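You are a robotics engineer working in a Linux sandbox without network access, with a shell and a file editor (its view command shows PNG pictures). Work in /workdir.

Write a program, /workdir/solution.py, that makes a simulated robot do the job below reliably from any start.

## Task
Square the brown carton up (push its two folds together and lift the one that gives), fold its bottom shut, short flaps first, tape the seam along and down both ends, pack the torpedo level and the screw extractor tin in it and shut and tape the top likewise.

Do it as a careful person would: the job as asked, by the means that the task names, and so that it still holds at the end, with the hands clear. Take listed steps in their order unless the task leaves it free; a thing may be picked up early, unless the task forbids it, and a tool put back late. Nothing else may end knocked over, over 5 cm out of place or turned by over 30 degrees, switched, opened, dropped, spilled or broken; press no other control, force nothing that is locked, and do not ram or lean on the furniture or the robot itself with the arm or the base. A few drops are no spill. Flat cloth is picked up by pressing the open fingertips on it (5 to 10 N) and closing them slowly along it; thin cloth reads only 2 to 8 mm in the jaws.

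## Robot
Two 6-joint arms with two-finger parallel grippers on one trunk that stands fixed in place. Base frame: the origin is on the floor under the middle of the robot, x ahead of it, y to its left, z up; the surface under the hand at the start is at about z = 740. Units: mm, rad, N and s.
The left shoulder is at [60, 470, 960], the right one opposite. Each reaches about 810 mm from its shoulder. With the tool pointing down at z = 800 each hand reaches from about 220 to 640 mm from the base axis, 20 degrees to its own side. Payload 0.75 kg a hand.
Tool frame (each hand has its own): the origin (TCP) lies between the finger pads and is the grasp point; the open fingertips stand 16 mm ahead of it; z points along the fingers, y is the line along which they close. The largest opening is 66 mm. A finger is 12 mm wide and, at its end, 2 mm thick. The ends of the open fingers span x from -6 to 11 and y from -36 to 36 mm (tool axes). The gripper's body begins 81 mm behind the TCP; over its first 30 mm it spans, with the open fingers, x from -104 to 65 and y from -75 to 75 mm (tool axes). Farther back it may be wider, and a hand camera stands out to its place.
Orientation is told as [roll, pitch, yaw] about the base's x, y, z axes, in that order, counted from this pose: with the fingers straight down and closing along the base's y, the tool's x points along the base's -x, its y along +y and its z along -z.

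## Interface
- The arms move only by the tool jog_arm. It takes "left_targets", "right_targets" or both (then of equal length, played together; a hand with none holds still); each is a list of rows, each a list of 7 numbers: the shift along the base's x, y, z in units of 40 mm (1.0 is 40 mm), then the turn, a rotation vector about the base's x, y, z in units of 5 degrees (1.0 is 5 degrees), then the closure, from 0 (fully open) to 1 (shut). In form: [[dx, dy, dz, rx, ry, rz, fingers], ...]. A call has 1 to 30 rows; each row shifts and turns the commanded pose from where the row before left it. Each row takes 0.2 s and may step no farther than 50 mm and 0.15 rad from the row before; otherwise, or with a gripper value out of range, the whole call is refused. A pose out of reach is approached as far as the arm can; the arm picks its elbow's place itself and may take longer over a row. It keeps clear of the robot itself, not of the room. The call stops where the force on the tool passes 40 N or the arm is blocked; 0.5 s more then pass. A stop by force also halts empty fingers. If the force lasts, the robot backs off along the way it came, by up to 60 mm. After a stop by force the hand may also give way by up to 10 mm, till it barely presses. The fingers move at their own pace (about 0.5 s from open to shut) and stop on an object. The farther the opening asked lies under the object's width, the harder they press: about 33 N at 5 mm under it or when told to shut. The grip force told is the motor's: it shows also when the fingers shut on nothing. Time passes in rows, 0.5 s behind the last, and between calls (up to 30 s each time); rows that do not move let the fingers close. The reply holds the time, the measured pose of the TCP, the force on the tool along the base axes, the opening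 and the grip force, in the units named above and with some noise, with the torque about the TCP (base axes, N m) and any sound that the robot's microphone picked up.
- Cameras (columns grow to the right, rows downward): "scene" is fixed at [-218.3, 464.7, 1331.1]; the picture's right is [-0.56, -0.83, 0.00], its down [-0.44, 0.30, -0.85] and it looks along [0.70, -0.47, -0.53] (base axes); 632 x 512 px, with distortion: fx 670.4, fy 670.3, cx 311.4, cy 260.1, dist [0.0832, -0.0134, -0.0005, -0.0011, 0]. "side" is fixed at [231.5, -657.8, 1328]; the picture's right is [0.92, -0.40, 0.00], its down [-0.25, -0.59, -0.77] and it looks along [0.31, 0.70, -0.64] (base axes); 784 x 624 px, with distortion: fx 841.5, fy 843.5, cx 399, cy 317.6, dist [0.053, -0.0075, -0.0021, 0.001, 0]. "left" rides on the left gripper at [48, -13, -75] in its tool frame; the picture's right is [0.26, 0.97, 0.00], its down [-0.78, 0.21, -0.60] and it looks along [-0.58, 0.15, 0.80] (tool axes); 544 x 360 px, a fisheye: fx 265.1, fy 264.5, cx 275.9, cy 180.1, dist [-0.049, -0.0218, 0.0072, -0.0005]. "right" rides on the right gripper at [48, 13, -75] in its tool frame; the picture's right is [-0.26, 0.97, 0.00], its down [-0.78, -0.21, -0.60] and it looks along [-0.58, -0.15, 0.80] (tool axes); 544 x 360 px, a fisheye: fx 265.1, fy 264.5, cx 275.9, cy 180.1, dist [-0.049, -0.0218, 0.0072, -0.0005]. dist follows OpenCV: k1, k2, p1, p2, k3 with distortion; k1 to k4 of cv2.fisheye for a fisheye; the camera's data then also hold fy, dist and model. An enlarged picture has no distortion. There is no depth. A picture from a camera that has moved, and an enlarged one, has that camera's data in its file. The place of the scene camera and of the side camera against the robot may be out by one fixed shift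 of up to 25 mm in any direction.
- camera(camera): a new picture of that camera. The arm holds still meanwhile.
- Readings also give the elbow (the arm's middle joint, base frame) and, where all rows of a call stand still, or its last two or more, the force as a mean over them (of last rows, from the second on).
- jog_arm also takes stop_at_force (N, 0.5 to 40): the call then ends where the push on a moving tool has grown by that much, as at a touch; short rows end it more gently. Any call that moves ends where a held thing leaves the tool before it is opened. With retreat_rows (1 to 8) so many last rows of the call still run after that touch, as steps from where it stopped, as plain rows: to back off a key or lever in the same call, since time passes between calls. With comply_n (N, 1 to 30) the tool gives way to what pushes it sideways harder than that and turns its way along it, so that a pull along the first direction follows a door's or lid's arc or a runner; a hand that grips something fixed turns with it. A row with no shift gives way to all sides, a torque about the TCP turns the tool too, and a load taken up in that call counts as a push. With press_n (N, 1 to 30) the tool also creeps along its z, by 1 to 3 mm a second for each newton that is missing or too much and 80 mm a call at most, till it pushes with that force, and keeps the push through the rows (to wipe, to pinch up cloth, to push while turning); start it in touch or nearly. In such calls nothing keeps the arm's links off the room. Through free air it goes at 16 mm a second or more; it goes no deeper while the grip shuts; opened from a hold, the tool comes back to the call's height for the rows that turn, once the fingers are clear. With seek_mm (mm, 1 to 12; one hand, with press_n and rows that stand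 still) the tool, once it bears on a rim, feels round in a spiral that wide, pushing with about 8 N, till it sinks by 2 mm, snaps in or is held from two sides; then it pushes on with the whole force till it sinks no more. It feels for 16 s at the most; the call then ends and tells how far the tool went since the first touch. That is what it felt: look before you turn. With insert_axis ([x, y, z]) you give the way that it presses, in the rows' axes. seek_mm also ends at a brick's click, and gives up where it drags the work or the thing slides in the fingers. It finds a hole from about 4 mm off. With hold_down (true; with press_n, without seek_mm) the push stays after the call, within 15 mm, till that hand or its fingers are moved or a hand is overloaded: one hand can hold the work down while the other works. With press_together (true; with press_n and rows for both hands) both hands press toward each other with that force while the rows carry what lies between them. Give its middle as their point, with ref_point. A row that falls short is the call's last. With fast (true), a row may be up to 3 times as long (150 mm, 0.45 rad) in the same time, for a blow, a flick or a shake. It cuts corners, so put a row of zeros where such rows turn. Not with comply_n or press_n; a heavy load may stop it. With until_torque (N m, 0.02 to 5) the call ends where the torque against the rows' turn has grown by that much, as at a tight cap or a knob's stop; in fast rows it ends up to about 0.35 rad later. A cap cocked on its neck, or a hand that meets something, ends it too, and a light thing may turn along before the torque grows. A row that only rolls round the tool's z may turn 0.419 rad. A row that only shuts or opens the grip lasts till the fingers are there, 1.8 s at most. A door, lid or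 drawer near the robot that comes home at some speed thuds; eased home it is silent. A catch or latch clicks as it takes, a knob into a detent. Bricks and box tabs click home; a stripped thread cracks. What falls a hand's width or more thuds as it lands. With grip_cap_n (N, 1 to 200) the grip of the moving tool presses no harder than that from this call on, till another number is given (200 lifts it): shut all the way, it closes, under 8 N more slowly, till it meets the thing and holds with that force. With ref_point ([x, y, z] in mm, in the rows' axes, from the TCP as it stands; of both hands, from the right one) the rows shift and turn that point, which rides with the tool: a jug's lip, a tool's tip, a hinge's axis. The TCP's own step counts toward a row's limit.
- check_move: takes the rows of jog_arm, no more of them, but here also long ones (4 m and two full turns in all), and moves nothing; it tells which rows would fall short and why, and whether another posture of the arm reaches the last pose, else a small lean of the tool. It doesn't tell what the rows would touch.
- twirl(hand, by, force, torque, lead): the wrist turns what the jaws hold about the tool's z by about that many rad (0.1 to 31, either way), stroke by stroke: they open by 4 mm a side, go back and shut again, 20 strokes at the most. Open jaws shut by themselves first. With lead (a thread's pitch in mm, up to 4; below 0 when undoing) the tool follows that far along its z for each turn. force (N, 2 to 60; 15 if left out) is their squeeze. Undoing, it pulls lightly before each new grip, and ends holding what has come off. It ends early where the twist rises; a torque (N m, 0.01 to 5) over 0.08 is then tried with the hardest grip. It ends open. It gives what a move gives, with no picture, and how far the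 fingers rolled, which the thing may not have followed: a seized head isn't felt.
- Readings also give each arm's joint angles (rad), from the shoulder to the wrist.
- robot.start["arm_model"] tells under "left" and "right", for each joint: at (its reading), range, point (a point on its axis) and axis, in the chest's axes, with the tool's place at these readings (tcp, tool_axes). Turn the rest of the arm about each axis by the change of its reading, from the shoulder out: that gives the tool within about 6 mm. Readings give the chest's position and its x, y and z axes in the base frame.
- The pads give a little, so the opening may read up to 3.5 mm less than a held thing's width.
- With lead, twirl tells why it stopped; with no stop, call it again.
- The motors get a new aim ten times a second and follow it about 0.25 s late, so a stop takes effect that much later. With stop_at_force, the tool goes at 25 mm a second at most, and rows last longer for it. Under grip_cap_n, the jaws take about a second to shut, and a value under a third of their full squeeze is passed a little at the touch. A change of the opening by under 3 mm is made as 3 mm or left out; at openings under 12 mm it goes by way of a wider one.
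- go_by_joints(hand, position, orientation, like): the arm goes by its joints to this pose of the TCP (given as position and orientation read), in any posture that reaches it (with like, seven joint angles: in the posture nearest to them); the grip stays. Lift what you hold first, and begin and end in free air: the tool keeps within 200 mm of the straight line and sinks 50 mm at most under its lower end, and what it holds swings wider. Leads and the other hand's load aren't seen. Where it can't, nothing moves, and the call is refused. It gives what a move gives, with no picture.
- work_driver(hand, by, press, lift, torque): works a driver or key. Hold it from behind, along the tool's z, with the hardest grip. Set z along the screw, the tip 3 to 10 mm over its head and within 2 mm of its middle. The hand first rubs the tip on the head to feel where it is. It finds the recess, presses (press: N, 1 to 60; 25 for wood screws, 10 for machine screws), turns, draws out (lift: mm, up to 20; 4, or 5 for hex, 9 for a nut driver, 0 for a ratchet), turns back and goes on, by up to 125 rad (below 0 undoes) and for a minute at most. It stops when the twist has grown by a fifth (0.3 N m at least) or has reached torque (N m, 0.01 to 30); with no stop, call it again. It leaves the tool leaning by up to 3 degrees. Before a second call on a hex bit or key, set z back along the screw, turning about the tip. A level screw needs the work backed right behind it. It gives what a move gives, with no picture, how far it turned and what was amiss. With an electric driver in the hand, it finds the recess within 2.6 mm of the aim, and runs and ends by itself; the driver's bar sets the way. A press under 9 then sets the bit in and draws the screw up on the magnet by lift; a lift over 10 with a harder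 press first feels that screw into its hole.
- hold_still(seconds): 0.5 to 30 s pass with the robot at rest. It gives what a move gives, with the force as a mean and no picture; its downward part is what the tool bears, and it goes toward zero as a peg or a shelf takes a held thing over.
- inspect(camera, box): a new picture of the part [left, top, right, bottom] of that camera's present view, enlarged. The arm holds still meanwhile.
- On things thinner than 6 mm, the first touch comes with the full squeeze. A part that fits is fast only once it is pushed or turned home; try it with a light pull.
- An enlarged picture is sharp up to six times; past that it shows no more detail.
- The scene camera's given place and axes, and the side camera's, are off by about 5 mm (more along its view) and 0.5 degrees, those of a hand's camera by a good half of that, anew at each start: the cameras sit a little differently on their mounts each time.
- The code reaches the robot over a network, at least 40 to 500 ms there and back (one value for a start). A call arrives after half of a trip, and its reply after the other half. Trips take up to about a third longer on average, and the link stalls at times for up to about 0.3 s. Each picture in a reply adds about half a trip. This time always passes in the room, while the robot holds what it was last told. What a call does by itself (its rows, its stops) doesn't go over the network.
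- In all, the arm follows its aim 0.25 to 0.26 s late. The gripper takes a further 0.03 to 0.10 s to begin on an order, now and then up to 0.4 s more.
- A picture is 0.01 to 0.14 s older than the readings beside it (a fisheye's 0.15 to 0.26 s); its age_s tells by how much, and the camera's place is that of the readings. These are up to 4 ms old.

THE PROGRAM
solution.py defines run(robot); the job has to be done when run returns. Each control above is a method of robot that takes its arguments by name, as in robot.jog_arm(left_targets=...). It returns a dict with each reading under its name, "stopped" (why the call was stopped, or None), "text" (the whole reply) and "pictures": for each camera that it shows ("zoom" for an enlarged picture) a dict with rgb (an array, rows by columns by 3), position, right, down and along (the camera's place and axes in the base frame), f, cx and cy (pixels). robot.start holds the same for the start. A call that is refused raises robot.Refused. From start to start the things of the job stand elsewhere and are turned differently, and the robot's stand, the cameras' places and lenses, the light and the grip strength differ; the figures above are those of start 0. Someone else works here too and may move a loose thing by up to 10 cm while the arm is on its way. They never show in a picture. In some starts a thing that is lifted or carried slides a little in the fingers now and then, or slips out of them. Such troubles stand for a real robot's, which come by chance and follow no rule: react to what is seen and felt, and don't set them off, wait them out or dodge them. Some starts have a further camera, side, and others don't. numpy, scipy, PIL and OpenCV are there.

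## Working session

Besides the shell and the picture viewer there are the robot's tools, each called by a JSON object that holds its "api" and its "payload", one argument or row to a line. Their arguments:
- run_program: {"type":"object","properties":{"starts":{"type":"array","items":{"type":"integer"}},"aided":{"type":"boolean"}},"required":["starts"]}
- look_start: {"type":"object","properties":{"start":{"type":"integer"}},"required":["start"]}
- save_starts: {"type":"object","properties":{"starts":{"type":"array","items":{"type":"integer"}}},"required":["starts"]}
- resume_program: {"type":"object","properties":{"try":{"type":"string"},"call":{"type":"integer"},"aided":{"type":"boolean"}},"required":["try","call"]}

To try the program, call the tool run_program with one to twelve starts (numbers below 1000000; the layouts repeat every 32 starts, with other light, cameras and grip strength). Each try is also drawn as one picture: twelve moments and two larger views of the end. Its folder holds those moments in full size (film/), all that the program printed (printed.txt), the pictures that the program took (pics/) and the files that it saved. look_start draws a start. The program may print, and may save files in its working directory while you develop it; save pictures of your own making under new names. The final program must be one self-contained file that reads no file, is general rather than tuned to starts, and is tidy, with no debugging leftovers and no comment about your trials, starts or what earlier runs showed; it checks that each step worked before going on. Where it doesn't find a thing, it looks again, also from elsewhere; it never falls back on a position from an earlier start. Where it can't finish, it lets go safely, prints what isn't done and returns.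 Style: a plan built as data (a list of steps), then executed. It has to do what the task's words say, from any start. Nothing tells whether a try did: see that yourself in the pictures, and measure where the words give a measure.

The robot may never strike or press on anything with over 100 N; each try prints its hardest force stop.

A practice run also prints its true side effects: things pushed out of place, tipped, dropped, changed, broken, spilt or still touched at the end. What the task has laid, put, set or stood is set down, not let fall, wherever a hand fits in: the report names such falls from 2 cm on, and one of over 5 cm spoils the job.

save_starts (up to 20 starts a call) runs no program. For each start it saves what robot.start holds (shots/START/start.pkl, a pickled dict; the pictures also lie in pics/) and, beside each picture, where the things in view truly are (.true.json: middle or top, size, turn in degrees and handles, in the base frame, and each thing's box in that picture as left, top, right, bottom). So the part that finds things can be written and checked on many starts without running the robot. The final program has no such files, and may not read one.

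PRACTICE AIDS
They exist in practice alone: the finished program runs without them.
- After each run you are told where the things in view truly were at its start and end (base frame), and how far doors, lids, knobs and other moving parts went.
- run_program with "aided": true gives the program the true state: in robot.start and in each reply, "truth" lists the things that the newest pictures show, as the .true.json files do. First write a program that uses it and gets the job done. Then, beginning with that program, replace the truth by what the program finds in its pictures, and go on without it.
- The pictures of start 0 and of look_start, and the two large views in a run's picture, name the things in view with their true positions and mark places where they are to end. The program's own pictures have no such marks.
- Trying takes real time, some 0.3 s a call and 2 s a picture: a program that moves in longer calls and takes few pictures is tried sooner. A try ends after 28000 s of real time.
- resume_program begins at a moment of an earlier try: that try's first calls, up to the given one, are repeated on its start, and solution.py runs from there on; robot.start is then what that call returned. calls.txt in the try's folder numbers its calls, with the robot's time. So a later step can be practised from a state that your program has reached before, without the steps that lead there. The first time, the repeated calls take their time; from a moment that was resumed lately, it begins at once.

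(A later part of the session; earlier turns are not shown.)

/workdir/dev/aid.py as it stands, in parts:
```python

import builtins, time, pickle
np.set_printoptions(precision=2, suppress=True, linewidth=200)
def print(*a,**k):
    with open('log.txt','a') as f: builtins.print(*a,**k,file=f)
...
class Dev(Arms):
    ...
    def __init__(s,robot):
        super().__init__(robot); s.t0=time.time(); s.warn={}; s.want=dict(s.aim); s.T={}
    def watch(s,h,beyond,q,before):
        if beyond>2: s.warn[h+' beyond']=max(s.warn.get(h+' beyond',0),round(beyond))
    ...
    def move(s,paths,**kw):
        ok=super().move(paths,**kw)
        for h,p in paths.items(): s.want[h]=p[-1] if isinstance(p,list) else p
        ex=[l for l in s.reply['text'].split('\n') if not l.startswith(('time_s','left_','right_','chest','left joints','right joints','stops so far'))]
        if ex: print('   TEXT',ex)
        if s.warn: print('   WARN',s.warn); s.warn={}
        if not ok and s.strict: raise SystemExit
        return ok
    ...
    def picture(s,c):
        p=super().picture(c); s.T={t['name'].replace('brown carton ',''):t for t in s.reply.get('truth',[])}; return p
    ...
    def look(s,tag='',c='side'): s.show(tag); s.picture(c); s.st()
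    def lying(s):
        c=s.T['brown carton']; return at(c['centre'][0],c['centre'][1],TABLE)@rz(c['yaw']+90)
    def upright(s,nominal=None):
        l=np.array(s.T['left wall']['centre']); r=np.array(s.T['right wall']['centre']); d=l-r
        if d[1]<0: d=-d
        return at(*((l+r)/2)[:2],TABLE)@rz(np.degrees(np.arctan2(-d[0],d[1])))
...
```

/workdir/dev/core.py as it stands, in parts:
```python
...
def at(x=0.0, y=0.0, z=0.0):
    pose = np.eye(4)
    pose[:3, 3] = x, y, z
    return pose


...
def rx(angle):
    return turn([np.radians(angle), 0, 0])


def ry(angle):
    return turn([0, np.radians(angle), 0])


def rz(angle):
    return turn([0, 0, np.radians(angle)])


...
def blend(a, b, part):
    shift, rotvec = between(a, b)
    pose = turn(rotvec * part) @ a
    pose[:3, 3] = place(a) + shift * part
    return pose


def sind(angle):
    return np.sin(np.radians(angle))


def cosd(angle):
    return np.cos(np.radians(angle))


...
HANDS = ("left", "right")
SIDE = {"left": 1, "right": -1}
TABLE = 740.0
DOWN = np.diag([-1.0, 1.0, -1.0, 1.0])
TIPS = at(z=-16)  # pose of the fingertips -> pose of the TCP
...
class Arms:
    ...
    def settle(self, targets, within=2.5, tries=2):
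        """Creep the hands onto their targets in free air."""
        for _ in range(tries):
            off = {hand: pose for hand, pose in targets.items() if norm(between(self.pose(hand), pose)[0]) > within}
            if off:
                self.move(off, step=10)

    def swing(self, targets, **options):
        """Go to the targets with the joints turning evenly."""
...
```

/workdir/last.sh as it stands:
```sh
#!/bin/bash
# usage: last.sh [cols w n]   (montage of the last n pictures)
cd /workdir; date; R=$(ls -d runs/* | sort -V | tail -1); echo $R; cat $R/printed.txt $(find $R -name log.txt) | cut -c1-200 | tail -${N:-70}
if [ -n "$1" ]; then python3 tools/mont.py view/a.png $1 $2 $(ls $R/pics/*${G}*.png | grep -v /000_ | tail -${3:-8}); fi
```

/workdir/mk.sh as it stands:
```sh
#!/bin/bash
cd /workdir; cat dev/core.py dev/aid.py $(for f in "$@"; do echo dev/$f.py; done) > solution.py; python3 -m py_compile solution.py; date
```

```bash
cd /workdir && cat runs/025_start19/log.txt | cut -c1-170; cut -c1-110 runs/025_start19/calls.txt | sed -n 26,56p; cat tools/fake.py; cat tools/mont.py
```

```text
at t=70/8 | l (334 169 768) e (-3 3 1) (0 0 0) F (2 -2 4) w 65.8 
shut t=72/10 | l (334 169 767) e (0 0 -2) (0 0 0) F (6 -7 10) w 21.3 
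set t=79/18 | l (298 372 770) e (-2 2 1) (0 0 0) F (3 -1 3) w 21.3 
beside t=90/30 | l (366 56 850) e (-1 1 0) (0 0 0) F (-7 6 7) w 66.1 | r (354 -276 851) e (-2 -1 1) (0 1 0) F (-7 0 7) w 66.1 
   carton (361 -110 742) yaw -92.0 tilt 0 wall 84.2 bottom LRFB 0 0 0 0 top LRFB 0 0 ? 0
squeeze t=92/33 | l (375 28 850) e (10 11 0) (0 0 1) F (-12 29 10) w 66.1 | r (366 -249 850) e (9 -11 0) (1 0 -3) F (-6 -23 7) w 66.1 
   carton (371 -112 742) yaw -92.0 tilt 0 wall 88.8 bottom LRFB 0 0 0 0 top LRFB 0 0 ? 0
up t=94/38 | l (380 28 933) e (15 11 -12) (1 1 2) F (10 14 -11) w 65.5 | r (369 -248 946) e (13 -11 2) (1 0 -3) F (10 -20 -9) w 66.1 
   carton (376 -115 832) yaw -92.0 tilt 4 wall 85.9 bottom LRFB 0 0 0 0 top LRFB 0 0 ? 0
turned t=98/45 | l (431 116 938) e (9 9 -7) (1 0 2) F (-5 16 -7) w 66.1 | r (435 -163 940) e (13 -16 -5) (-1 -1 -2) F (-9 -22 3) w 65.5 
   carton (331 -29 935) yaw -86.0 tilt 91 wall 87.6 bottom LRFB 0 0 0 0 top LRFB 0 0 0 0
down t=101/50 | l (434 117 884) e (12 9 12) (0 1 3) F (-10 20 18) w 66.1 | r (435 -162 870) e (13 -14 -2) (-1 0 -2) F (-8 -22 10) w 65.5 
   carton (332 -23 876) yaw -86.0 tilt 90 wall 83.4 bottom LRFB 0 0 0 0 top LRFB 0 0 -1 2
clear t=104/55 | l (424 198 1003) e (2 -1 1) (0 0 0) F (-2 -2 -7) w 66.1 | r (425 -239 1003) e (3 1 1) (0 0 0) F (-2 2 -7) w 66.1 
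   carton (328 -22 876) yaw -86.0 tilt 90 wall 83.3 bottom LRFB 0 0 0 0 top LRFB 0 0 0 1
26 41.3 s camera
27 62.0 s hold_still
28 62.2 s camera
29 62.5 s camera
30 64.2 s jog_arm
31 67.4 s jog_arm
32 68.3 s jog_arm
33 70.5 s jog_arm
34 72.2 s jog_arm
35 74.3 s jog_arm
36 76.8 s jog_arm
37 78.9 s jog_arm
38 81.0 s jog_arm
39 83.1 s jog_arm
40 88.0 s jog_arm
41 89.8 s jog_arm
42 90.0 s camera
43 91.7 s jog_arm
44 91.9 s camera
45 94.1 s jog_arm
46 94.3 s camera
47 98.0 s jog_arm
48 98.2 s camera
49 100.6 s jog_arm
50 100.8 s camera
51 102.5 s jog_arm
52 104.4 s jog_arm
53 104.6 s camera
"""Offline kinematic dry run: python3 tools/fake.py [x y yaw]  (runs main() of solution.py on an ideal robot)"""
import sys, pickle, builtins
src=open('/workdir/solution.py').read()
exec(src)
print=builtins.print
class Fake:
    def __init__(s,start=19):
        s.start=pickle.load(open(f'/workdir/shots/{start}/start.pkl','rb')); s.r={k:v for k,v in s.start.items() if k!='pictures'}
        a=Arms(s); s.P={h:a.pose(h) for h in HANDS}; s.Q={h:[] for h in HANDS}; s.n=0
    def jog_arm(s,**kw):
        for h in HANDS:
            for row in kw.get(h+'_targets',[]):
                P=turn(np.radians(np.array(row[3:6])*5))@s.P[h]; P[:3,3]=place(s.P[h])+np.array(row[:3])*40; s.P[h]=P
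                q=joints_for(h,P,s.r[h+'_joint angles'][5]); s.Q[h].append([*np.degrees(q),stretch(h,P)])
                s.r={**s.r,h+'_position':place(P).copy(),h+'_orientation':Rotation.from_matrix((P@DOWN)[:3,:3]).as_euler('xyz'),h+'_joint angles':np.insert(q,2,0),h+'_width':66*(1-row[6])}
        s.r['time_s']+=0.2*len(kw.get('left_targets',kw.get('right_targets')))+0.7; s.r['text']='time_s'; s.r['stopped']=None
        return s.r
    def camera(s,camera): return {**s.r,'pictures':{camera:None},'truth':[]}
class Dry(Dev):
    U=at(*map(float,(sys.argv[1:3] or (415,-26))),TABLE)@rz(float(sys.argv[3]) if len(sys.argv)>3 else 0)
    def show(s,tag='',*a):
        o='%-10s t=%3d'%(tag,s.reply['time_s'])
        for h in HANDS:
            Q=np.array(s.robot.Q[h]); s.robot.Q[h]=[]
            o+=' | '+h[0]+(' '.join('%4d..%-4d'%(Q[:,i].min(),Q[:,i].max()) for i in (2,3,4,5,6)) if len(Q) else ' '*54)
        print(o)
    def st(s): pass
    def zoom(s,*a): pass
    def upright(s,nominal=None): return s.U if nominal is None else nominal
    def thing(s,n): return at(430,-580,TABLE)@rz(5)
    def skew(s): return -6
    def need(s,ok): pass
    def now(s,n): return 90
FRICTION=FRICTION*0
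main(Dry(Fake()))
import sys, cv2, numpy as np
def mont(files, out, cols=4, w=480, labels=None):
    ims=[]
    for i,f in enumerate(files):
        im=cv2.imread(f) if isinstance(f,str) else f
        if im is None: im=np.zeros((10,12,3),np.uint8)
        h=int(im.shape[0]*w/im.shape[1]); im=cv2.resize(im,(w,h),interpolation=cv2.INTER_AREA if w<im.shape[1] else cv2.INTER_CUBIC)
        lab=labels[i] if labels else (f[-34:] if isinstance(f,str) else str(i))
        cv2.putText(im,lab,(4,14),cv2.FONT_HERSHEY_SIMPLEX,0.45,(0,255,255),1,cv2.LINE_AA)
        ims.append(im)
    H=max(i.shape[0] for i in ims)
    ims=[np.vstack([i,np.zeros((H-i.shape[0],w,3),np.uint8)]) for i in ims]
    while len(ims)%cols: ims.append(np.zeros((H,w,3),np.uint8))
    cv2.imwrite(out,np.vstack([np.hstack(ims[r:r+cols]) for r in range(0,len(ims),cols)]))
if __name__=='__main__':
    mont(sys.argv[4:],sys.argv[1],int(sys.argv[2]),int(sys.argv[3]))
```

```bash
cd /workdir && cat > dev/x4.py <<'EOF'
def fork(h,U,x,z,dip,roll=0,d=0,w=66):
    "lower fingertip on the end wall (d inside it)"
    s=SIDE[h]
    return U@at(x,s*(123.5-d),z)@ry(roll)@rx(-s*(90-dip))@DOWN@at(y=-s*w/2)@TIPS
def squeeze(U,f): return {h:-SIDE[h]*f*U[:3,1] for h in HANDS}
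def both(b,L,**kw): return b.move({h:[fork(h,*l) for l in L] for h in HANDS},**kw)
def stand(b,C,U):
    "lying frame C (table level) -> upright frame U (table level)"
    A=C@at(0,0,85); B=U@at(z=136)@ry(90); x,z=-30,-20
    b.swing({h:fork(h,at(z=130)@A,x,z,0,0,-50) for h in HANDS},grip=0)
    both(b,[(A,x,z,0,0,-20)]); b.settle({h:fork(h,A,x,z,0,0,-20) for h in HANDS})
    both(b,[(A,x,z,0,0,2)],step=8,touch=HANDS); 
    both(b,[(A,x,z,0,0,2)]*3,push=squeeze(C,14)); b.look('squeeze')
    A1=at(z=945-A[2,3])@A; B1=at(z=945-B[2,3])@B
    both(b,[(A1,x,z,0,0,2)],step=15,push=squeeze(C,14))
    both(b,[(blend(A1,B1,t),x,z,0,0,2) for t in np.linspace(0,1,16)[1:]],push=squeeze(U,14)); b.look('turned')
    both(b,[(B,x,z,0,0,2)],step=10,push=squeeze(U,14)); b.look('down')
def main(b):
    b.picture('side'); C=b.lying(); U=at(400,-60,TABLE)
    stand(b,C,U)
    H=U@at(z=183); P=squeeze(U,14); x,z=-20,-17
    both(b,[(H,x,z,-10,90,2)],push=P); b.look('tilt')
    both(b,[(H,x,z,-10,r,2) for r in (75,60,45,30,15,0)],push=P); b.look('rolled')
    both(b,[(H,x,z,d,0,2) for d in (0,10,20,30)],push=P); b.look('30')
    both(b,[(H,x,z,d,0,2) for d in (40,50,60,70)],push=P); b.look('70')
    both(b,[(H,x,z,72,0,-2),(H,x,z-40,72,0,-2)],step=10,touch=HANDS); b.look('deep')
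    both(b,[(H,x,z-30,76,0,0,44),(H,x,z-22,80,0,0,22)],step=5,touch=HANDS,grip=1-22/66); b.look('pinch')
    both(b,[(H,x,z-22,80,0,-10,66)],step=5,touch=HANDS,grip=0)
    both(b,[(H,x,z+80,75,0,-15,66)],step=12); b.look('out')
EOF
./mk.sh x4 && python3 tools/fake.py; rm -f log.txt
```

```text
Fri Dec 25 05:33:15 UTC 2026Traceback (most recent call last):
  File "/workdir/tools/fake.py", line 35, in <module>
    main(Dry(Fake()))
    ~~~~^^^^^^^^^^^^^
  File "<string>", line 329, in main
  File "<string>", line 295, in lying
KeyError: 'brown carton'
```

```bash
cd /workdir && sed -i 's/    def skew(s): return -6/    def skew(s): return -6\n    def lying(s): return at(361,-110,TABLE)@rz(-2)/' tools/fake.py && python3 tools/fake.py; rm -f log.txt
```

```text
squeeze    t= 10 | l  73..122     4..126    72..95    -74..55    342..518  | r  81..140     3..97     89..91    -88..46    258..495 
turned     t= 16 | l 107..115   111..126    68..75    -71..39    374..403  | r 118..140    96..99     82..89    -85..37    260..361 
down       t= 18 | l 106..107   112..114    71..74     30..38    403..407  | r 117..118    99..100    83..84     27..35    361..365 
tilt       t= 19 | l 111..115   120..127    71..72     22..26    373..390  | r 121..125   105..110    81..82     20..24    328..346 
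rolled     t= 23 | l 113..115   121..128    72..84    -65..17    373..378  | r 124..125   105..111    82..94    -68..15    328..333 
30         t= 26 | l 106..114    82..119    44..78    -62..-23   376..409  | r 120..125    78..103    56..89    -65..-32   329..352 
70         t= 28 | l  75..103    15..73     41..60    -13..43    420..513  | r  99..118    20..72     48..55    -25..28    360..436 
deep       t= 30 | l  74..78     13..14     56..62     42..44    503..515  | r  98..102    17..18     50..56     27..29    423..438 
pinch      t= 32 | l  74..78      7..12     58..66     43..47    505..515  | r  99..102     9..16     51..57     28..34    425..434 
out        t= 35 | l  63..73      6..9      66..78     47..48    518..544  | r  89..98      8..12     58..72     34..36    437..471 
```

{"api": "resume_program", "payload": {
  "try": "025_start19",
  "call": 39,
  "aided": true
}}

```text
start 19: the program ran to its end; ended at 115 s after 20 calls; force stops 1, the hardest at 48 N; side effects: pa carton left is still touched; pa carton left bottom is still touched; pa carton right bottom is still touched; pa carton front bottom is still touched; picture: runs/040_start19/film.png
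truly, at the start (base frame, mm): brown carton middle [356.0, -142.0, 742.0], turned -91.0 degrees; torpedo level middle [343.0, 150.0, 759.0], turned -143.0 degrees; brown carton inside top [311.0, -141.0, 828.0], turned -91.0 degrees; screw extractor tin middle [520.0, 143.0, 755.0], turned -100.0 degrees; brown carton left wall middle [357.0, -106.0, 749.0], turned to 2.0 degrees (shut 90.0, open 0.0); brown carton left bottom flap middle [267.0, -105.0, 749.0], turned to 0.0 degrees (shut 90.0, open 0.0); brown carton front bottom flap middle [262.0, -140.0, 742.0], turned to 0.0 degrees (shut 90.0, open 0.0); brown carton left top flap middle [447.0, -108.0, 749.0], turned to 0.0 degrees (shut 90.0, open 0.0); brown carton front top flap middle [450.0, -143.0, 742.0], turned to 0.0 degrees (shut 90.0, open 0.0); brown carton back wall middle [353.0, -311.0, 752.0], turned to 178.0 degrees (shut 90.0, open 0.0); brown carton back bottom flap middle [259.0, -310.0, 752.0], turned to 0.0 degrees (shut 90.0, open 0.0); brown carton back top flap middle [447.0, -313.0, 752.0], turned to 0.0 degrees (shut 90.0, open 0.0); brown carton right wall middle [352.0, -347.0, 745.0], turned to 2.0 degrees (shut 90.0, open 0.0); brown carton right bottom flap middle [263.0, -345.0, 745.0], turned to -0.0 degrees (shut 90.0, open 0.0); brown carton right top flap middle [442.0, -348.0, 745.0], turned to -0.0 degrees (shut 90.0, open 0.0)
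truly, at the end (base frame, mm): brown carton middle [320.0, -63.0, 876.0], turned -84.0 degrees; torpedo level middle [300.0, 372.0, 759.0], turned -149.0 degrees; brown carton inside top [406.0, -55.0, 921.0], turned -84.0 degrees; screw extractor tin middle [520.0, 143.0, 755.0], turned -100.0 degrees; brown carton left bottom flap middle [397.0, 20.0, 927.0], turned to 84.3 degrees (shut 90.0, open 0.0); brown carton right bottom flap middle [416.0, -137.0, 930.0], turned to 81.5 degrees (shut 90.0, open 0.0); brown carton left wall middle [394.0, 63.0, 876.0], turned to 87.6 degrees (shut 90.0, open 0.0); brown carton right wall middle [418.0, -179.0, 876.0], turned to 87.6 degrees (shut 90.0, open 0.0); brown carton front bottom flap middle [314.0, -64.0, 970.0], turned to -7.0 degrees (shut 90.0, open 0.0); brown carton back bottom flap middle [494.0, -53.0, 970.0], turned to -1.6 degrees (shut 90.0, open 0.0); brown carton back wall middle [493.0, -53.0, 876.0], turned to 92.4 degrees (shut 90.0, open 0.0); brown carton left top flap middle [394.0, 63.0, 787.0], turned to 0.0 degrees (shut 90.0, open 0.0); brown carton right top flap middle [418.0, -179.0, 787.0], turned to -0.0 degrees (shut 90.0, open 0.0); brown carton front top flap middle [319.0, -63.0, 783.0], turned to -1.0 degrees (shut 90.0, open 0.0); brown carton back top flap middle [492.0, -53.0, 783.0], turned to 1.3 degrees (shut 90.0, open 0.0); leaflet middle [717.0, -166.0, 873.0], turned -95.0 degrees
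truly, parts that move: brown carton left wall turns from 90 (shut) to 0 (open) degrees: 2 at the start, 2 to 88.7 on the way, 87.6 at the end; brown carton left bottom flap turns from 90 (shut) to 0 (open) degrees: 0 at the start, 0 to 84.4 on the way, 84.3 at the end; brown carton front bottom flap turns from 90 (shut) to 0 (open) degrees: 0 at the start, -7.7 to 0.4 on the way, -7 at the end; brown carton left top flap turns from 90 (shut) to 0 (open) degrees: 0 at the start, 0 to 0 on the way, 0 at the end; brown carton front top flap turns from 90 (shut) to 0 (open) degrees: 0 at the start, -1.3 to 2 on the way, -1 at the end; brown carton back wall turns from 90 (shut) to 0 (open) degrees: 178 at the start, 91.3 to 178 on the way, 92.4 at the end; brown carton back bottom flap turns from 90 (shut) to 0 (open) degrees: 0 at the start, -7 to 0 on the way, -1.6 at the end; brown carton back top flap turns from 90 (shut) to 0 (open) degrees: 0 at the start, -0.2 to 2.2 on the way, 1.3 at the end
```

```bash
cd /workdir && ./last.sh 3 520 7
```

```text
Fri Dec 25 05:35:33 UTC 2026
runs/040_start19
squeeze t=93/13 | l (337 30 838) e (1 1 0) (0 0 0) F (-6 26 6) w 66.1 | r (329 -248 837) e (3 -1 -1) (0 0 -1) F (-5 -21 5) w 65.8 
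   carton (363 -110 742) yaw -91.0 tilt 0 wall 88.7 bottom LRFB 0 0 0 0 top LRFB 0 0 ? 0
turned t=99/25 | l (412 76 972) e (-1 -2 -3) (1 0 0) F (-13 24 3) w 66.1 | r (419 -202 971) e (6 -5 -4) (-1 -1 -1) F (-8 -25 3) w 65.5 
   carton (326 -66 937) yaw -85.0 tilt 91 wall 80.0 bottom LRFB 0 0 0 0 top LRFB 0 0 0 0
down t=102/30 | l (414 75 921) e (2 -2 15) (-1 0 0) F (-11 25 16) w 66.1 | r (420 -202 906) e (7 -4 0) (0 0 -2) F (-7 -26 7) w 65.5 
   carton (328 -63 879) yaw -85.0 tilt 90 wall 79.2 bottom LRFB 0 0 0 0 top LRFB 0 0 -1 2
tilt t=103/34 | l (411 79 921) e (2 -4 15) (-1 0 0) F (6 14 3) w 65.8 | r (415 -206 903) e (5 -3 -3) (-1 0 -1) F (12 -20 -10) w 65.0 
   carton (326 -62 877) yaw -85.0 tilt 90 wall 78.3 bottom LRFB 0 0 0 0 top LRFB 0 0 -1 2
rolled t=108/41 | l (386 80 950) e (6 -3 14) (-2 0 1) F (-8 19 16) w 63.8 | r (389 -206 936) e (9 -3 1) (1 0 -2) F (-6 -20 9) w 64.7 
   carton (325 -63 876) yaw -83.0 tilt 90 wall 78.0 bottom LRFB 0 0 0 0 top LRFB 0 0 2 0
30 t=110/47 | l (380 53 950) e (0 -6 7) (-1 -1 -1) F (-3 16 -1) w 66.1 | r (384 -179 942) e (4 0 -1) (1 0 0) F (0 -16 -6) w 65.8 
   carton (313 -62 876) yaw -80.0 tilt 90 wall 77.6 bottom LRFB 39 37 -8 -7 top LRFB 0 0 2 0
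70 t=113/52 | l (395 42 940) e (15 6 8) (-1 -1 1) F (-8 32 4) w 66.1 | r (388 -159 936) e (8 -3 3) (1 -1 1) F (-12 -30 6) w 65.8 
   carton (320 -63 876) yaw -84.0 tilt 90 wall 87.0 bottom LRFB 79 79 -5 -5 top LRFB 0 0 -1 2
   TEXT ['stopped in row 5 (right hand): the force on the tool passed its limit at 48 N (the readings are from after the stop); the commanded pose is now the measured one']
```

View /workdir/view/a.png

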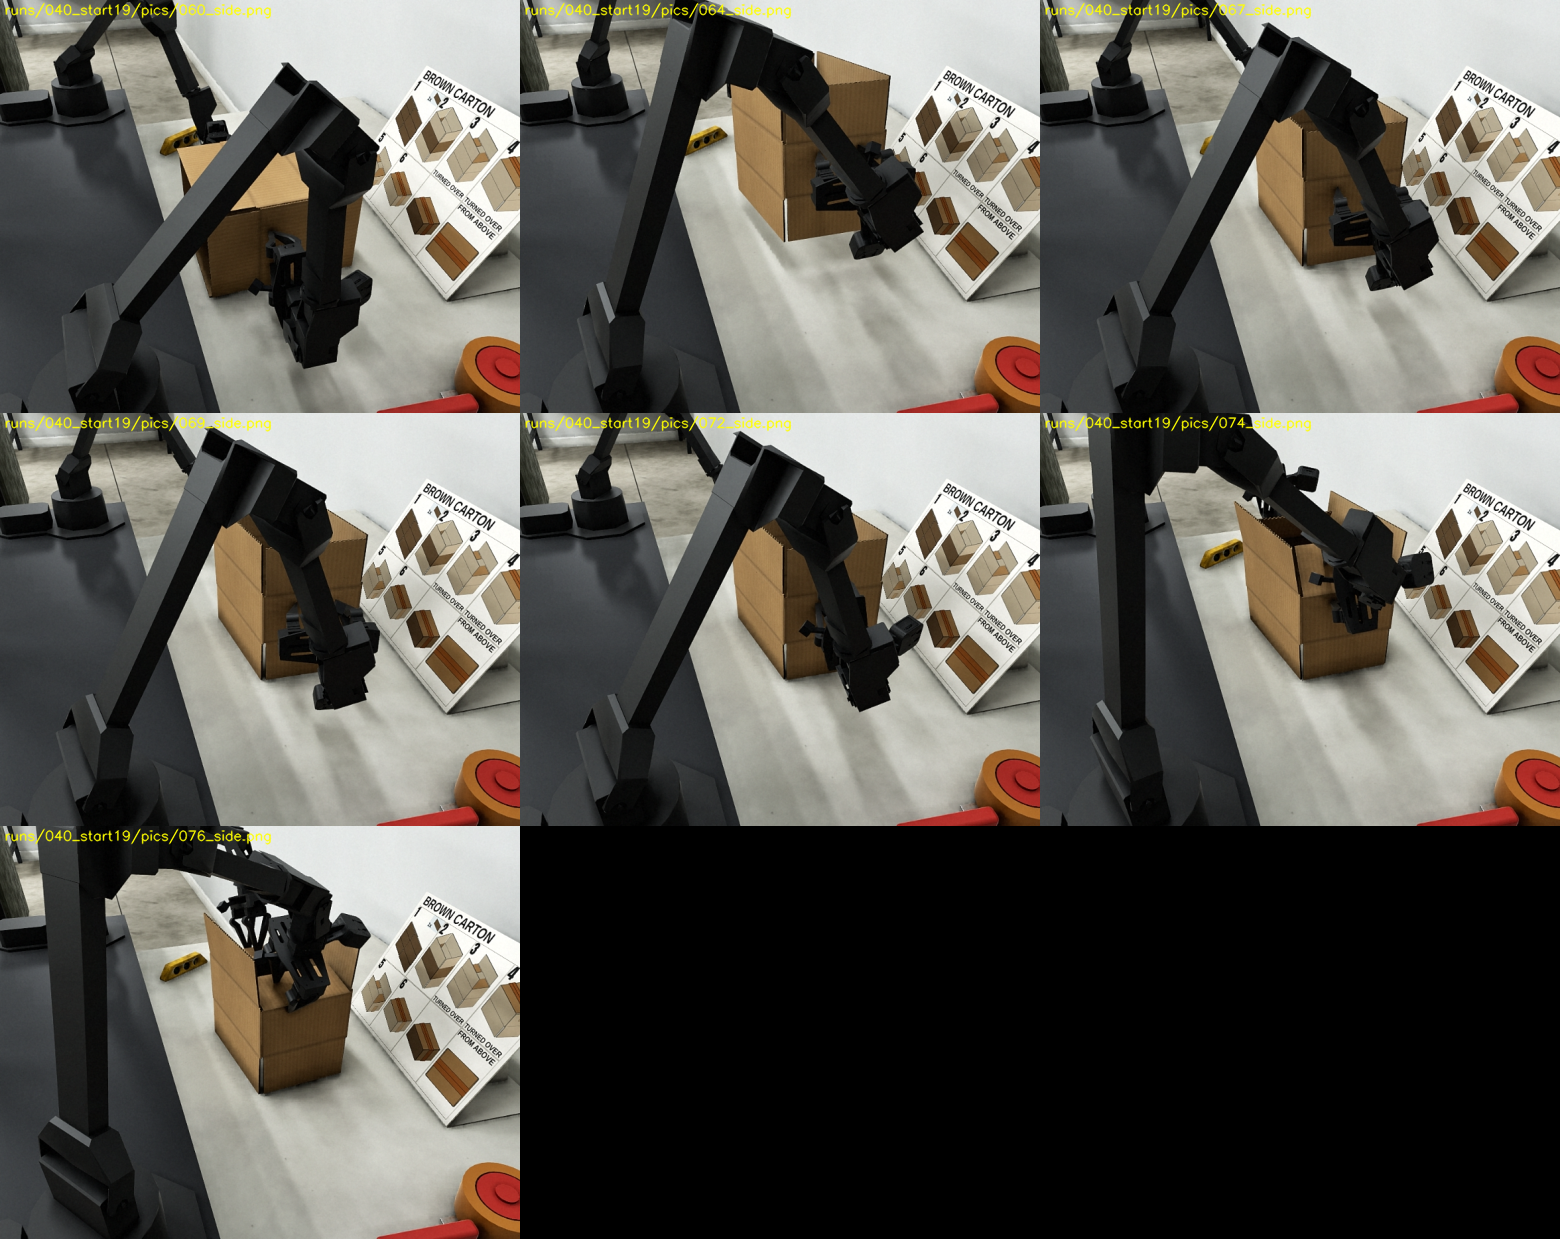

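```bash
cd /workdir && tail -5 runs/040_start19/calls.txt; cat > dev/x5.py <<'EOF'
def main(b):
    b.picture('side'); U=b.upright(); H=U@at(z=183); x,z=-20,-17
    both(b,[(H,x,z,70,0,-8)],step=8); b.look('loose')
    both(b,[(H,x,z-40,72,0,-6)],step=10,touch=HANDS); b.look('deep')
    both(b,[(H,x,z-35,76,0,-4,44),(H,x,z-30,80,0,-2,22)],step=5,touch=HANDS,grip=1-22/66); b.look('pinch')
    both(b,[(H,x,z-30,80,0,-10,66)],step=5,touch=HANDS,grip=0); b.look('open')
    both(b,[(H,x,z+80,75,0,-15,66)],step=12); b.look('out')
EOF
python3 - <<'EOF'
s=open('/workdir/dev/x4.py').read()
open('/workdir/dev/x4.py','w').write(s.replace('def main(b):','def main4(b):'))
EOF
./mk.sh x4 x5
```

```text
55 110.2 s jog_arm
56 110.4 s camera
57 112.8 s jog_arm
58 113.1 s camera
59 114.8 s jog_arm
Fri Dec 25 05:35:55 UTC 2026
```

{"api": "resume_program", "payload": {
  "try": "040_start19",
  "call": 58,
  "aided": true
}}

```text
start 19: the program ran to its end; ended at 116 s after 4 calls; force stops 1, the hardest at 42 N; side effects: pa carton right is still touched; pa carton left is still touched; pa carton left bottom is still touched; pa carton right bottom is still touched; pa carton front bottom is still touched; picture: runs/041_start19/film.png
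truly, at the start (base frame, mm): brown carton middle [356.0, -142.0, 742.0], turned -91.0 degrees; torpedo level middle [343.0, 150.0, 759.0], turned -143.0 degrees; brown carton inside top [311.0, -141.0, 828.0], turned -91.0 degrees; screw extractor tin middle [520.0, 143.0, 755.0], turned -100.0 degrees; brown carton left wall middle [357.0, -106.0, 749.0], turned to 2.0 degrees (shut 90.0, open 0.0); brown carton left bottom flap middle [267.0, -105.0, 749.0], turned to 0.0 degrees (shut 90.0, open 0.0); brown carton front bottom flap middle [262.0, -140.0, 742.0], turned to 0.0 degrees (shut 90.0, open 0.0); brown carton left top flap middle [447.0, -108.0, 749.0], turned to 0.0 degrees (shut 90.0, open 0.0); brown carton front top flap middle [450.0, -143.0, 742.0], turned to 0.0 degrees (shut 90.0, open 0.0); brown carton back wall middle [353.0, -311.0, 752.0], turned to 178.0 degrees (shut 90.0, open 0.0); brown carton back bottom flap middle [259.0, -310.0, 752.0], turned to 0.0 degrees (shut 90.0, open 0.0); brown carton back top flap middle [447.0, -313.0, 752.0], turned to 0.0 degrees (shut 90.0, open 0.0); brown carton right wall middle [352.0, -347.0, 745.0], turned to 2.0 degrees (shut 90.0, open 0.0); brown carton right bottom flap middle [263.0, -345.0, 745.0], turned to -0.0 degrees (shut 90.0, open 0.0); brown carton right top flap middle [442.0, -348.0, 745.0], turned to -0.0 degrees (shut 90.0, open 0.0)
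truly, at the end (base frame, mm): brown carton middle [318.0, -66.0, 876.0], turned -80.0 degrees; torpedo level middle [300.0, 372.0, 759.0], turned -149.0 degrees; brown carton inside top [404.0, -51.0, 921.0], turned -80.0 degrees; screw extractor tin middle [520.0, 143.0, 755.0], turned -100.0 degrees; brown carton left bottom flap middle [389.0, 23.0, 931.0], turned to 80.0 degrees (shut 90.0, open 0.0); brown carton right bottom flap middle [420.0, -132.0, 931.0], turned to 79.6 degrees (shut 90.0, open 0.0); brown carton left wall middle [383.0, 66.0, 876.0], turned to 87.4 degrees (shut 90.0, open 0.0); brown carton right wall middle [426.0, -174.0, 876.0], turned to 87.4 degrees (shut 90.0, open 0.0); brown carton front bottom flap middle [315.0, -66.0, 970.0], turned to -4.2 degrees (shut 90.0, open 0.0); brown carton back bottom flap middle [492.0, -43.0, 970.0], turned to -2.4 degrees (shut 90.0, open 0.0); brown carton back wall middle [490.0, -43.0, 876.0], turned to 92.6 degrees (shut 90.0, open 0.0); brown carton left top flap middle [383.0, 66.0, 787.0], turned to 0.0 degrees (shut 90.0, open 0.0); brown carton right top flap middle [425.0, -174.0, 787.0], turned to -0.0 degrees (shut 90.0, open 0.0); brown carton front top flap middle [319.0, -66.0, 783.0], turned to 1.1 degrees (shut 90.0, open 0.0); brown carton back top flap middle [490.0, -43.0, 783.0], turned to 0.9 degrees (shut 90.0, open 0.0); leaflet middle [717.0, -166.0, 873.0], turned -95.0 degrees
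truly, parts that move: brown carton left wall turns from 90 (shut) to 0 (open) degrees: 2 at the start, 2 to 88.7 on the way, 87.4 at the end; brown carton left bottom flap turns from 90 (shut) to 0 (open) degrees: 0 at the start, 0 to 80.1 on the way, 80 at the end; brown carton front bottom flap turns from 90 (shut) to 0 (open) degrees: 0 at the start, -7.7 to 0.4 on the way, -4.2 at the end; brown carton left top flap turns from 90 (shut) to 0 (open) degrees: 0 at the start, 0 to 0 on the way, 0 at the end; brown carton front top flap turns from 90 (shut) to 0 (open) degrees: 0 at the start, -1.3 to 2.2 on the way, 1.1 at the end; brown carton back wall turns from 90 (shut) to 0 (open) degrees: 178 at the start, 91.3 to 178 on the way, 92.6 at the end; brown carton back bottom flap turns from 90 (shut) to 0 (open) degrees: 0 at the start, -7 to 0 on the way, -2.4 at the end; brown carton back top flap turns from 90 (shut) to 0 (open) degrees: 0 at the start, -0.2 to 2.2 on the way, 0.9 at the end
```

```bash
cd /workdir && ./last.sh 3 520 6
```

```text
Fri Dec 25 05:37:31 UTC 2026
runs/041_start19
loose t=115/4 | l (384 44 940) e (8 0 7) (0 -2 -1) F (19 10 14) w 66.1 | r (391 -156 935) e (-6 10 3) (0 0 0) F (-18 -23 12) w 66.1 
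   carton (316 -66 876) yaw -80.0 tilt 90 wall 87.1 bottom LRFB 79 79 -4 -4 top LRFB 0 0 2 0
   TEXT ['stopped in row 3 (left hand): the force on the tool passed its limit at 42 N (the readings are from after the stop); the commanded pose is now the measured one']
```

```bash
cd /workdir && python3 - <<'EOF'
s=open('dev/aid.py').read()
s=s.replace("import builtins, time, pickle","import builtins, time, pickle, base64")
s=s.replace("s.want=dict(s.aim); s.T={}\n","""s.T={}
        if STATE: s.__dict__.update(pickle.loads(base64.b64decode(STATE)))
        s.want=dict(s.aim)
    def dump(s):
        d={k:v for k,v in s.__dict__.items() if k in ('aim','lead','push','grip','mem')}
        with open('state.txt','a') as f: f.write('%.2f %s\\n'%(s.reply['time_s'],base64.b64encode(pickle.dumps(d)).decode()))
""")
s=s.replace("        for h,p in paths.items(): s.want","        s.dump()\n        for h,p in paths.items(): s.want")
open('dev/aid.py','w').write(s)
EOF
cat > mk.sh <<'EOF'
#!/bin/bash
# usage: [R=run C=call] mk.sh parts...
cd /workdir
S=$(python3 - <<PY
import glob,os
R,C='$R','$C'
if R:
    d=glob.glob(f'runs/{R}_*')[0]; t=[float(l.split()[1]) for l in open(d+'/calls.txt') if l.split()[0]==C][0]
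    L=[l.split() for f in glob.glob(d+'/**/state.txt',recursive=True) for l in open(f)]
    L=[l for l in L if float(l[0])<=t+0.15]
    print(L[-1][1] if L else '')
PY
)
(cat dev/core.py; echo "STATE='$S'"; cat dev/aid.py $(for f in "$@"; do echo dev/$f.py; done)) > solution.py; python3 -m py_compile solution.py; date; echo state ${#S}
EOF
sed -i 's/    def st(s): pass/    def st(s): pass\n    def dump(s): pass/' tools/fake.py
cat > dev/x5.py <<'EOF'
def main(b):
    b.picture('side'); U=at(400,-60,TABLE); H=U@at(z=183); x,z=-20,-17
    for h in HANDS: b.aim[h]=fork(h,H,x,z,70,0,2)
    b.push=squeeze(U,14)
    both(b,[(H,x,z,70,0,-10)]*4,step=8); b.look('loose')
    H=b.upright()@at(z=183)
    both(b,[(H,x,z,70,0,-10)],step=8)
    both(b,[(H,x,z-40,72,0,-8)],step=10,touch=HANDS); b.look('deep')
    both(b,[(H,x,z-35,76,0,-6,44),(H,x,z-30,80,0,-4,22)],step=5,touch=HANDS,grip=1-22/66); b.look('pinch')
    both(b,[(H,x,z-30,80,0,-10,66)],step=5,touch=HANDS,grip=0); b.look('open')
    both(b,[(H,x,z+80,75,0,-15,66)],step=12); b.look('out')
EOF
./mk.sh x4 x5
```

```text
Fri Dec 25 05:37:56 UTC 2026
state 0
```

{"api": "resume_program", "payload": {
  "try": "040_start19",
  "call": 58,
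  "aided": true
}}

```text
start 19: the program ran to its end; ended at 121 s after 7 calls; force stops 0; side effects: pa carton right is still touched; pa carton left bottom is still touched; pa carton right bottom is still touched; pa carton front bottom is still touched; pa carton back bottom is still touched; picture: runs/042_start19/film.png
truly, at the start (base frame, mm): brown carton middle [356.0, -142.0, 742.0], turned -91.0 degrees; torpedo level middle [343.0, 150.0, 759.0], turned -143.0 degrees; brown carton inside top [311.0, -141.0, 828.0], turned -91.0 degrees; screw extractor tin middle [520.0, 143.0, 755.0], turned -100.0 degrees; brown carton left wall middle [357.0, -106.0, 749.0], turned to 2.0 degrees (shut 90.0, open 0.0); brown carton left bottom flap middle [267.0, -105.0, 749.0], turned to 0.0 degrees (shut 90.0, open 0.0); brown carton front bottom flap middle [262.0, -140.0, 742.0], turned to 0.0 degrees (shut 90.0, open 0.0); brown carton left top flap middle [447.0, -108.0, 749.0], turned to 0.0 degrees (shut 90.0, open 0.0); brown carton front top flap middle [450.0, -143.0, 742.0], turned to 0.0 degrees (shut 90.0, open 0.0); brown carton back wall middle [353.0, -311.0, 752.0], turned to 178.0 degrees (shut 90.0, open 0.0); brown carton back bottom flap middle [259.0, -310.0, 752.0], turned to 0.0 degrees (shut 90.0, open 0.0); brown carton back top flap middle [447.0, -313.0, 752.0], turned to 0.0 degrees (shut 90.0, open 0.0); brown carton right wall middle [352.0, -347.0, 745.0], turned to 2.0 degrees (shut 90.0, open 0.0); brown carton right bottom flap middle [263.0, -345.0, 745.0], turned to -0.0 degrees (shut 90.0, open 0.0); brown carton right top flap middle [442.0, -348.0, 745.0], turned to -0.0 degrees (shut 90.0,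 open 0.0)
truly, at the end (base frame, mm): brown carton middle [307.0, -69.0, 880.0], turned -82.0 degrees; torpedo level middle [300.0, 372.0, 759.0], turned -149.0 degrees; brown carton inside top [394.0, -57.0, 923.0], turned -82.0 degrees; screw extractor tin middle [520.0, 143.0, 755.0], turned -100.0 degrees; brown carton left bottom flap middle [379.0, 45.0, 884.0], turned to 160.2 degrees (shut 90.0, open 0.0); brown carton right bottom flap middle [409.0, -166.0, 884.0], turned to 159.1 degrees (shut 90.0, open 0.0); brown carton left wall middle [377.0, 60.0, 878.0], turned to 87.5 degrees (shut 90.0, open 0.0); brown carton right wall middle [411.0, -181.0, 878.0], turned to 87.5 degrees (shut 90.0, open 0.0); brown carton left top flap middle [376.0, 60.0, 788.0], turned to -0.0 degrees (shut 90.0, open 0.0); brown carton right top flap middle [409.0, -182.0, 788.0], turned to -0.0 degrees (shut 90.0, open 0.0); brown carton back wall middle [480.0, -52.0, 877.0], turned to 92.5 degrees (shut 90.0, open 0.0); brown carton front bottom flap middle [308.0, -69.0, 973.0], turned to -1.4 degrees (shut 90.0, open 0.0); brown carton front top flap middle [307.0, -69.0, 786.0], turned to 1.3 degrees (shut 90.0, open 0.0); brown carton back bottom flap middle [483.0, -52.0, 970.0], turned to -1.5 degrees (shut 90.0, open 0.0); brown carton back top flap middle [479.0, -52.0, 783.0], turned to -0.5 degrees (shut 90.0, open 0.0); leaflet middle [717.0, -166.0, 873.0], turned -95.0 degrees
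truly, parts that move: brown carton left wall turns from 90 (shut) to 0 (open) degrees: 2 at the start, 2 to 87.7 on the way, 87.5 at the end; brown carton left bottom flap turns from 90 (shut) to 0 (open) degrees: 0 at the start, 0 to 160.2 on the way, 160.2 at the end; brown carton front bottom flap turns from 90 (shut) to 0 (open) degrees: 0 at the start, -5 to 0 on the way, -1.4 at the end; brown carton left top flap turns from 90 (shut) to 0 (open) degrees: 0 at the start, 0 to 0 on the way, -0 at the end; brown carton front top flap turns from 90 (shut) to 0 (open) degrees: 0 at the start, -1.2 to 4 on the way, 1.3 at the end; brown carton back wall turns from 90 (shut) to 0 (open) degrees: 178 at the start, 92.3 to 178 on the way, 92.5 at the end; brown carton back bottom flap turns from 90 (shut) to 0 (open) degrees: 0 at the start, -4.8 to 0 on the way, -1.5 at the end; brown carton back top flap turns from 90 (shut) to 0 (open) degrees: 0 at the start, -1.4 to 1.5 on the way, -0.5 at the end
```

```bash
cd /workdir && ./last.sh 3 520 6
```

```text
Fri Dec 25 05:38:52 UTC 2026
runs/042_start19
loose t=115/4 | l (384 43 934) e (4 -5 2) (-1 0 -1) F (10 -11 4) w 66.1 | r (380 -162 933) e (0 6 0) (1 0 1) F (6 8 6) w 66.1 
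   carton (312 -64 876) yaw -84.0 tilt 90 wall 87.6 bottom LRFB 85 81 -3 -2 top LRFB 0 0 4 -1
deep t=118/9 | l (364 44 890) e (-4 0 -1) (0 0 0) F (2 0 7) w 66.1 | r (391 -168 891) e (1 -3 0) (0 1 0) F (3 2 8) w 66.1 
   carton (310 -65 876) yaw -82.0 tilt 90 wall 87.6 bottom LRFB 126 126 -2 -1 top LRFB 0 0 3 -1
   TEXT ['stopped in row 6 (right hand): the held thing left the tool; the commanded pose is now the measured one']
```

```bash
cd /workdir && tail -2 runs/042_start19/calls.txt; cat > dev/x6.py <<'EOF'
LEVEL=rx(-90)@rz(-90)@DOWN
def reach_in(h,U,x,y,z,dip=50,slew=0,roll=0):
    "middle of the fingertips at x,y,z; the tool points in from this hand's end, fingers close across the seam"
    s=SIDE[h]
    return U@at(x,y,z)@rz(slew)@rx(s*dip)@ry(roll)@rz(0 if s>0 else 180)@LEVEL@TIPS
def longflaps(b,H):
    L=lambda x,y,z,**k: reach_in('left',H,x,y,z,**k)
    def R(a,r=62,y=25,down=0): return reach_in('right',H,-85+r*sind(a)-5*cosd(a),y,4+r*cosd(a)+4*sind(a)-down,dip=50,slew=-15)
    b.swing({'left':L(72,150,110),'right':at(z=70)@R(-25)},grip={'left':0,'right':1})
    b.settle({'left':L(72,150,110),'right':at(z=70)@R(-25)})
    b.move({'left':[L(72,85,50),L(72,65,10),L(58,65,-4)]},step=10,touch=['left']); b.look('backstop')
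    b.move({'right':[R(-25),R(0),R(15),R(30),R(45)]},step=10,touch=['right']); b.look('45')
    b.move({'right':[R(60,60,20),R(75,55,12),R(90,45,5)]},step=10,touch=['right'])
    b.move({'right':[R(90,45,5)]*3},push={'right':[0,0,-18]}); b.look('near flat')
    def F(a,r=58): return L(85-r*sind(a)+3*cosd(a)-33,62,4+r*cosd(a)+4*sind(a))
    b.move({'left':[L(66,65,10),F(-12),F(0),F(15),F(30),F(45)]},step=10,touch=['left']); b.look('45')
    b.move({'left':[F(60),F(75,55),F(90,52)]},step=10,touch=['left'])
    b.move({'left':[F(90,52)]*3},push={'left':[0,0,-18]}); b.look('far flat')
    b.move({'right':[at(z=40)@R(90,45,5),at(0,-150,120)@R(90,45,5)]},step=15); b.look('off')
def main(b):
    b.picture('side'); H=b.upright()@at(z=183); x,z=-20,-17
    both(b,[(H,x,z-30,80,0,-10,66)],step=5,touch=HANDS,grip=0); b.look('open')
    both(b,[(H,x,z+80,75,0,-15,66),(H,x,z+130,70,0,-60,66)],step=12); b.look('out')
    longflaps(b,b.upright()@at(z=183))
EOF
./mk.sh x4 x6;  python3 tools/fake.py 394 -57 8; rm log.txt;  R=042 C=65 ./mk.sh x4 x6
```

```text
64 118.3 s camera
65 120.8 s jog_arm
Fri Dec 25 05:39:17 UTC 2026
state 0
open       t=  9 | l  72..77      0..5      63..95     59..59    506..522  | r  79..94      0..9      60..90     26..50    451..500 
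out        t= 13 | l  69..77      5..11     64..75     53..58    507..529  | r  83..94     10..18     61..82     19..26    453..488 
backstop   t= 21 | l  76..82     13..37     43..74    -62..46    493..510  | r  85..100    19..24     47..80    -39..15    431..484 
45         t= 25 | l                                                       | r  99..110    24..34     35..45    -56..-40   393..436 
near flat  t= 28 | l                                                       | r  99..106    35..42     36..40    -67..-58   406..436 
45         t= 32 | l  71..83     31..36     44..53    -61..-53   489..525  | r                                                      
far flat   t= 35 | l  85..91     32..36     38..43    -58..-53   463..484  | r                                                      
off        t= 39 | l                                                       | r 101..109    36..39     38..62    -71..-60   397..426 
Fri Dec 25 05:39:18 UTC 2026
state 1100rm: cannot remove 'log.txt': No such file or directory
```

{"api": "resume_program", "payload": {
  "try": "042_start19",
  "call": 65,
  "aided": true
}}

```text
start 19: the program ran to its end; ended at 156 s after 22 calls; force stops 0; side effects: pa carton back bottom is still touched; pa carton front bottom is still touched; picture: runs/043_start19/film.png
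truly, at the start (base frame, mm): brown carton middle [356.0, -142.0, 742.0], turned -91.0 degrees; torpedo level middle [343.0, 150.0, 759.0], turned -143.0 degrees; brown carton inside top [311.0, -141.0, 828.0], turned -91.0 degrees; screw extractor tin middle [520.0, 143.0, 755.0], turned -100.0 degrees; brown carton left wall middle [357.0, -106.0, 749.0], turned to 2.0 degrees (shut 90.0, open 0.0); brown carton left bottom flap middle [267.0, -105.0, 749.0], turned to 0.0 degrees (shut 90.0, open 0.0); brown carton front bottom flap middle [262.0, -140.0, 742.0], turned to 0.0 degrees (shut 90.0, open 0.0); brown carton left top flap middle [447.0, -108.0, 749.0], turned to 0.0 degrees (shut 90.0, open 0.0); brown carton front top flap middle [450.0, -143.0, 742.0], turned to 0.0 degrees (shut 90.0, open 0.0); brown carton back wall middle [353.0, -311.0, 752.0], turned to 178.0 degrees (shut 90.0, open 0.0); brown carton back bottom flap middle [259.0, -310.0, 752.0], turned to 0.0 degrees (shut 90.0, open 0.0); brown carton back top flap middle [447.0, -313.0, 752.0], turned to 0.0 degrees (shut 90.0, open 0.0); brown carton right wall middle [352.0, -347.0, 745.0], turned to 2.0 degrees (shut 90.0, open 0.0); brown carton right bottom flap middle [263.0, -345.0, 745.0], turned to -0.0 degrees (shut 90.0, open 0.0); brown carton right top flap middle [442.0, -348.0, 745.0], turned to -0.0 degrees (shut 90.0, open 0.0)
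truly, at the end (base frame, mm): brown carton middle [302.0, -85.0, 876.0], turned -78.0 degrees; torpedo level middle [300.0, 372.0, 759.0], turned -149.0 degrees; brown carton inside top [386.0, -67.0, 921.0], turned -78.0 degrees; screw extractor tin middle [520.0, 143.0, 755.0], turned -100.0 degrees; brown carton left bottom flap middle [371.0, 11.0, 915.0], turned to 100.8 degrees (shut 90.0, open 0.0); brown carton left wall middle [362.0, 53.0, 876.0], turned to 90.1 degrees (shut 90.0, open 0.0); brown carton back bottom flap middle [429.0, -58.0, 926.0], turned to 90.4 degrees (shut 90.0, open 0.0); brown carton front bottom flap middle [344.0, -76.0, 926.0], turned to 90.9 degrees (shut 90.0, open 0.0); brown carton back wall middle [472.0, -49.0, 876.0], turned to 89.9 degrees (shut 90.0, open 0.0); brown carton right bottom flap middle [402.0, -145.0, 914.0], turned to 101.6 degrees (shut 90.0, open 0.0); brown carton left top flap middle [362.0, 53.0, 786.0], turned to -0.0 degrees (shut 90.0, open 0.0); brown carton back top flap middle [475.0, -48.0, 783.0], turned to -3.4 degrees (shut 90.0, open 0.0); brown carton front top flap middle [309.0, -83.0, 782.0], turned to 8.7 degrees (shut 90.0, open 0.0); brown carton right wall middle [412.0, -186.0, 876.0], turned to 90.1 degrees (shut 90.0, open 0.0); brown carton right top flap middle [412.0, -186.0, 786.0], turned to -0.0 degrees (shut 90.0, open 0.0); leaflet middle [717.0, -166.0, 873.0], turned -95.0 degrees
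truly, parts that move: brown carton left wall turns from 90 (shut) to 0 (open) degrees: 2 at the start, 2 to 90.1 on the way, 90.1 at the end; brown carton left bottom flap turns from 90 (shut) to 0 (open) degrees: 0 at the start, 0 to 160.2 on the way, 100.8 at the end; brown carton front bottom flap turns from 90 (shut) to 0 (open) degrees: 0 at the start, -5 to 90.9 on the way, 90.9 at the end; brown carton left top flap turns from 90 (shut) to 0 (open) degrees: 0 at the start, 0 to 0 on the way, -0 at the end; brown carton front top flap turns from 90 (shut) to 0 (open) degrees: 0 at the start, -1.2 to 8.7 on the way, 8.7 at the end; brown carton back wall turns from 90 (shut) to 0 (open) degrees: 178 at the start, 89.9 to 178 on the way, 89.9 at the end; brown carton back bottom flap turns from 90 (shut) to 0 (open) degrees: 0 at the start, -4.8 to 90.4 on the way, 90.4 at the end; brown carton back top flap turns from 90 (shut) to 0 (open) degrees: 0 at the start, -3.4 to 2 on the way, -3.4 at the end
```

```bash
cd /workdir && ./last.sh 3 520 9
```

```text
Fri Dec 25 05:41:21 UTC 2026
runs/043_start19
open t=122/4 | l (362 39 898) e (2 0 0) (0 0 0) F (-8 13 -1) w 65.5 | r (391 -167 897) e (2 -1 0) (0 0 0) F (-10 -9 0) w 65.5 
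   carton (310 -72 876) yaw -81.0 tilt 90 wall 87.8 bottom LRFB 124 122 -2 -3 top LRFB 0 0 1 1
out t=127/10 | l (357 90 1059) e (4 -3 -3) (0 0 0) F (11 -14 5) w 65.5 | r (401 -218 1060) e (4 1 -3) (0 0 0) F (-1 1 -8) w 65.5 
   carton (309 -69 876) yaw -82.0 tilt 90 wall 87.7 bottom LRFB 94 95 -2 -1 top LRFB 0 0 1 1
backstop t=136/22 | l (439 27 942) e (-2 3 11) (0 -1 0) F (8 -5 5) w 65.5 | r (273 -63 1063) e (-2 -1 -1) (0 1 1) F (7 8 1) w 0.0 
   carton (308 -70 876) yaw -82.0 tilt 90 wall 87.7 bottom LRFB 94 94 -2 1 top LRFB 0 0 1 0
45 t=141/30 | l (444 30 942) e (3 7 10) (0 -1 1) F (8 -3 3) w 66.1 | r (338 -49 992) e (-8 3 6) (1 0 1) F (-14 -9 4) w 0.0 
   carton (314 -68 876) yaw -81.0 tilt 90 wall 87.7 bottom LRFB 95 94 34 2 top LRFB 0 0 0 2
near flat t=144/38 | l (438 26 941) e (-3 2 10) (0 -1 0) F (5 -5 2) w 65.5 | r (348 -73 942) e (-5 -3 -1) (1 0 0) F (5 7 21) w 0.0 
   carton (308 -84 876) yaw -80.0 tilt 90 wall 90.0 bottom LRFB 96 91 90 1 top LRFB 0 0 4 0
45 t=148/45 | l (409 23 988) e (11 9 5) (0 -2 1) F (21 -11 3) w 66.1 | r (345 -72 942) e (-9 -2 -1) (1 1 0) F (1 2 22) w 0.0 
   carton (305 -84 876) yaw -78.0 tilt 90 wall 90.0 bottom LRFB 92 92 90 23 top LRFB 0 0 7 -2
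far flat t=152/52 | l (384 16 947) e (0 4 3) (-1 0 1) F (5 -5 29) w 65.0 | r (344 -72 942) e (-10 -2 -2) (1 1 0) F (0 4 20) w 0.0 
   carton (304 -84 876) yaw -78.0 tilt 90 wall 90.1 bottom LRFB 99 100 91 89 top LRFB 0 0 7 -2
off t=156/59 | l (382 15 946) e (-2 3 3) (-1 0 2) F (5 -3 32) w 65.0 | r (354 -220 1065) e (0 0 1) (1 0 0) F (5 3 -3) w 0.0 
   carton (302 -85 876) yaw -78.0 tilt 90 wall 90.1 bottom LRFB 101 102 91 90 top LRFB 0 0 9 -3
```

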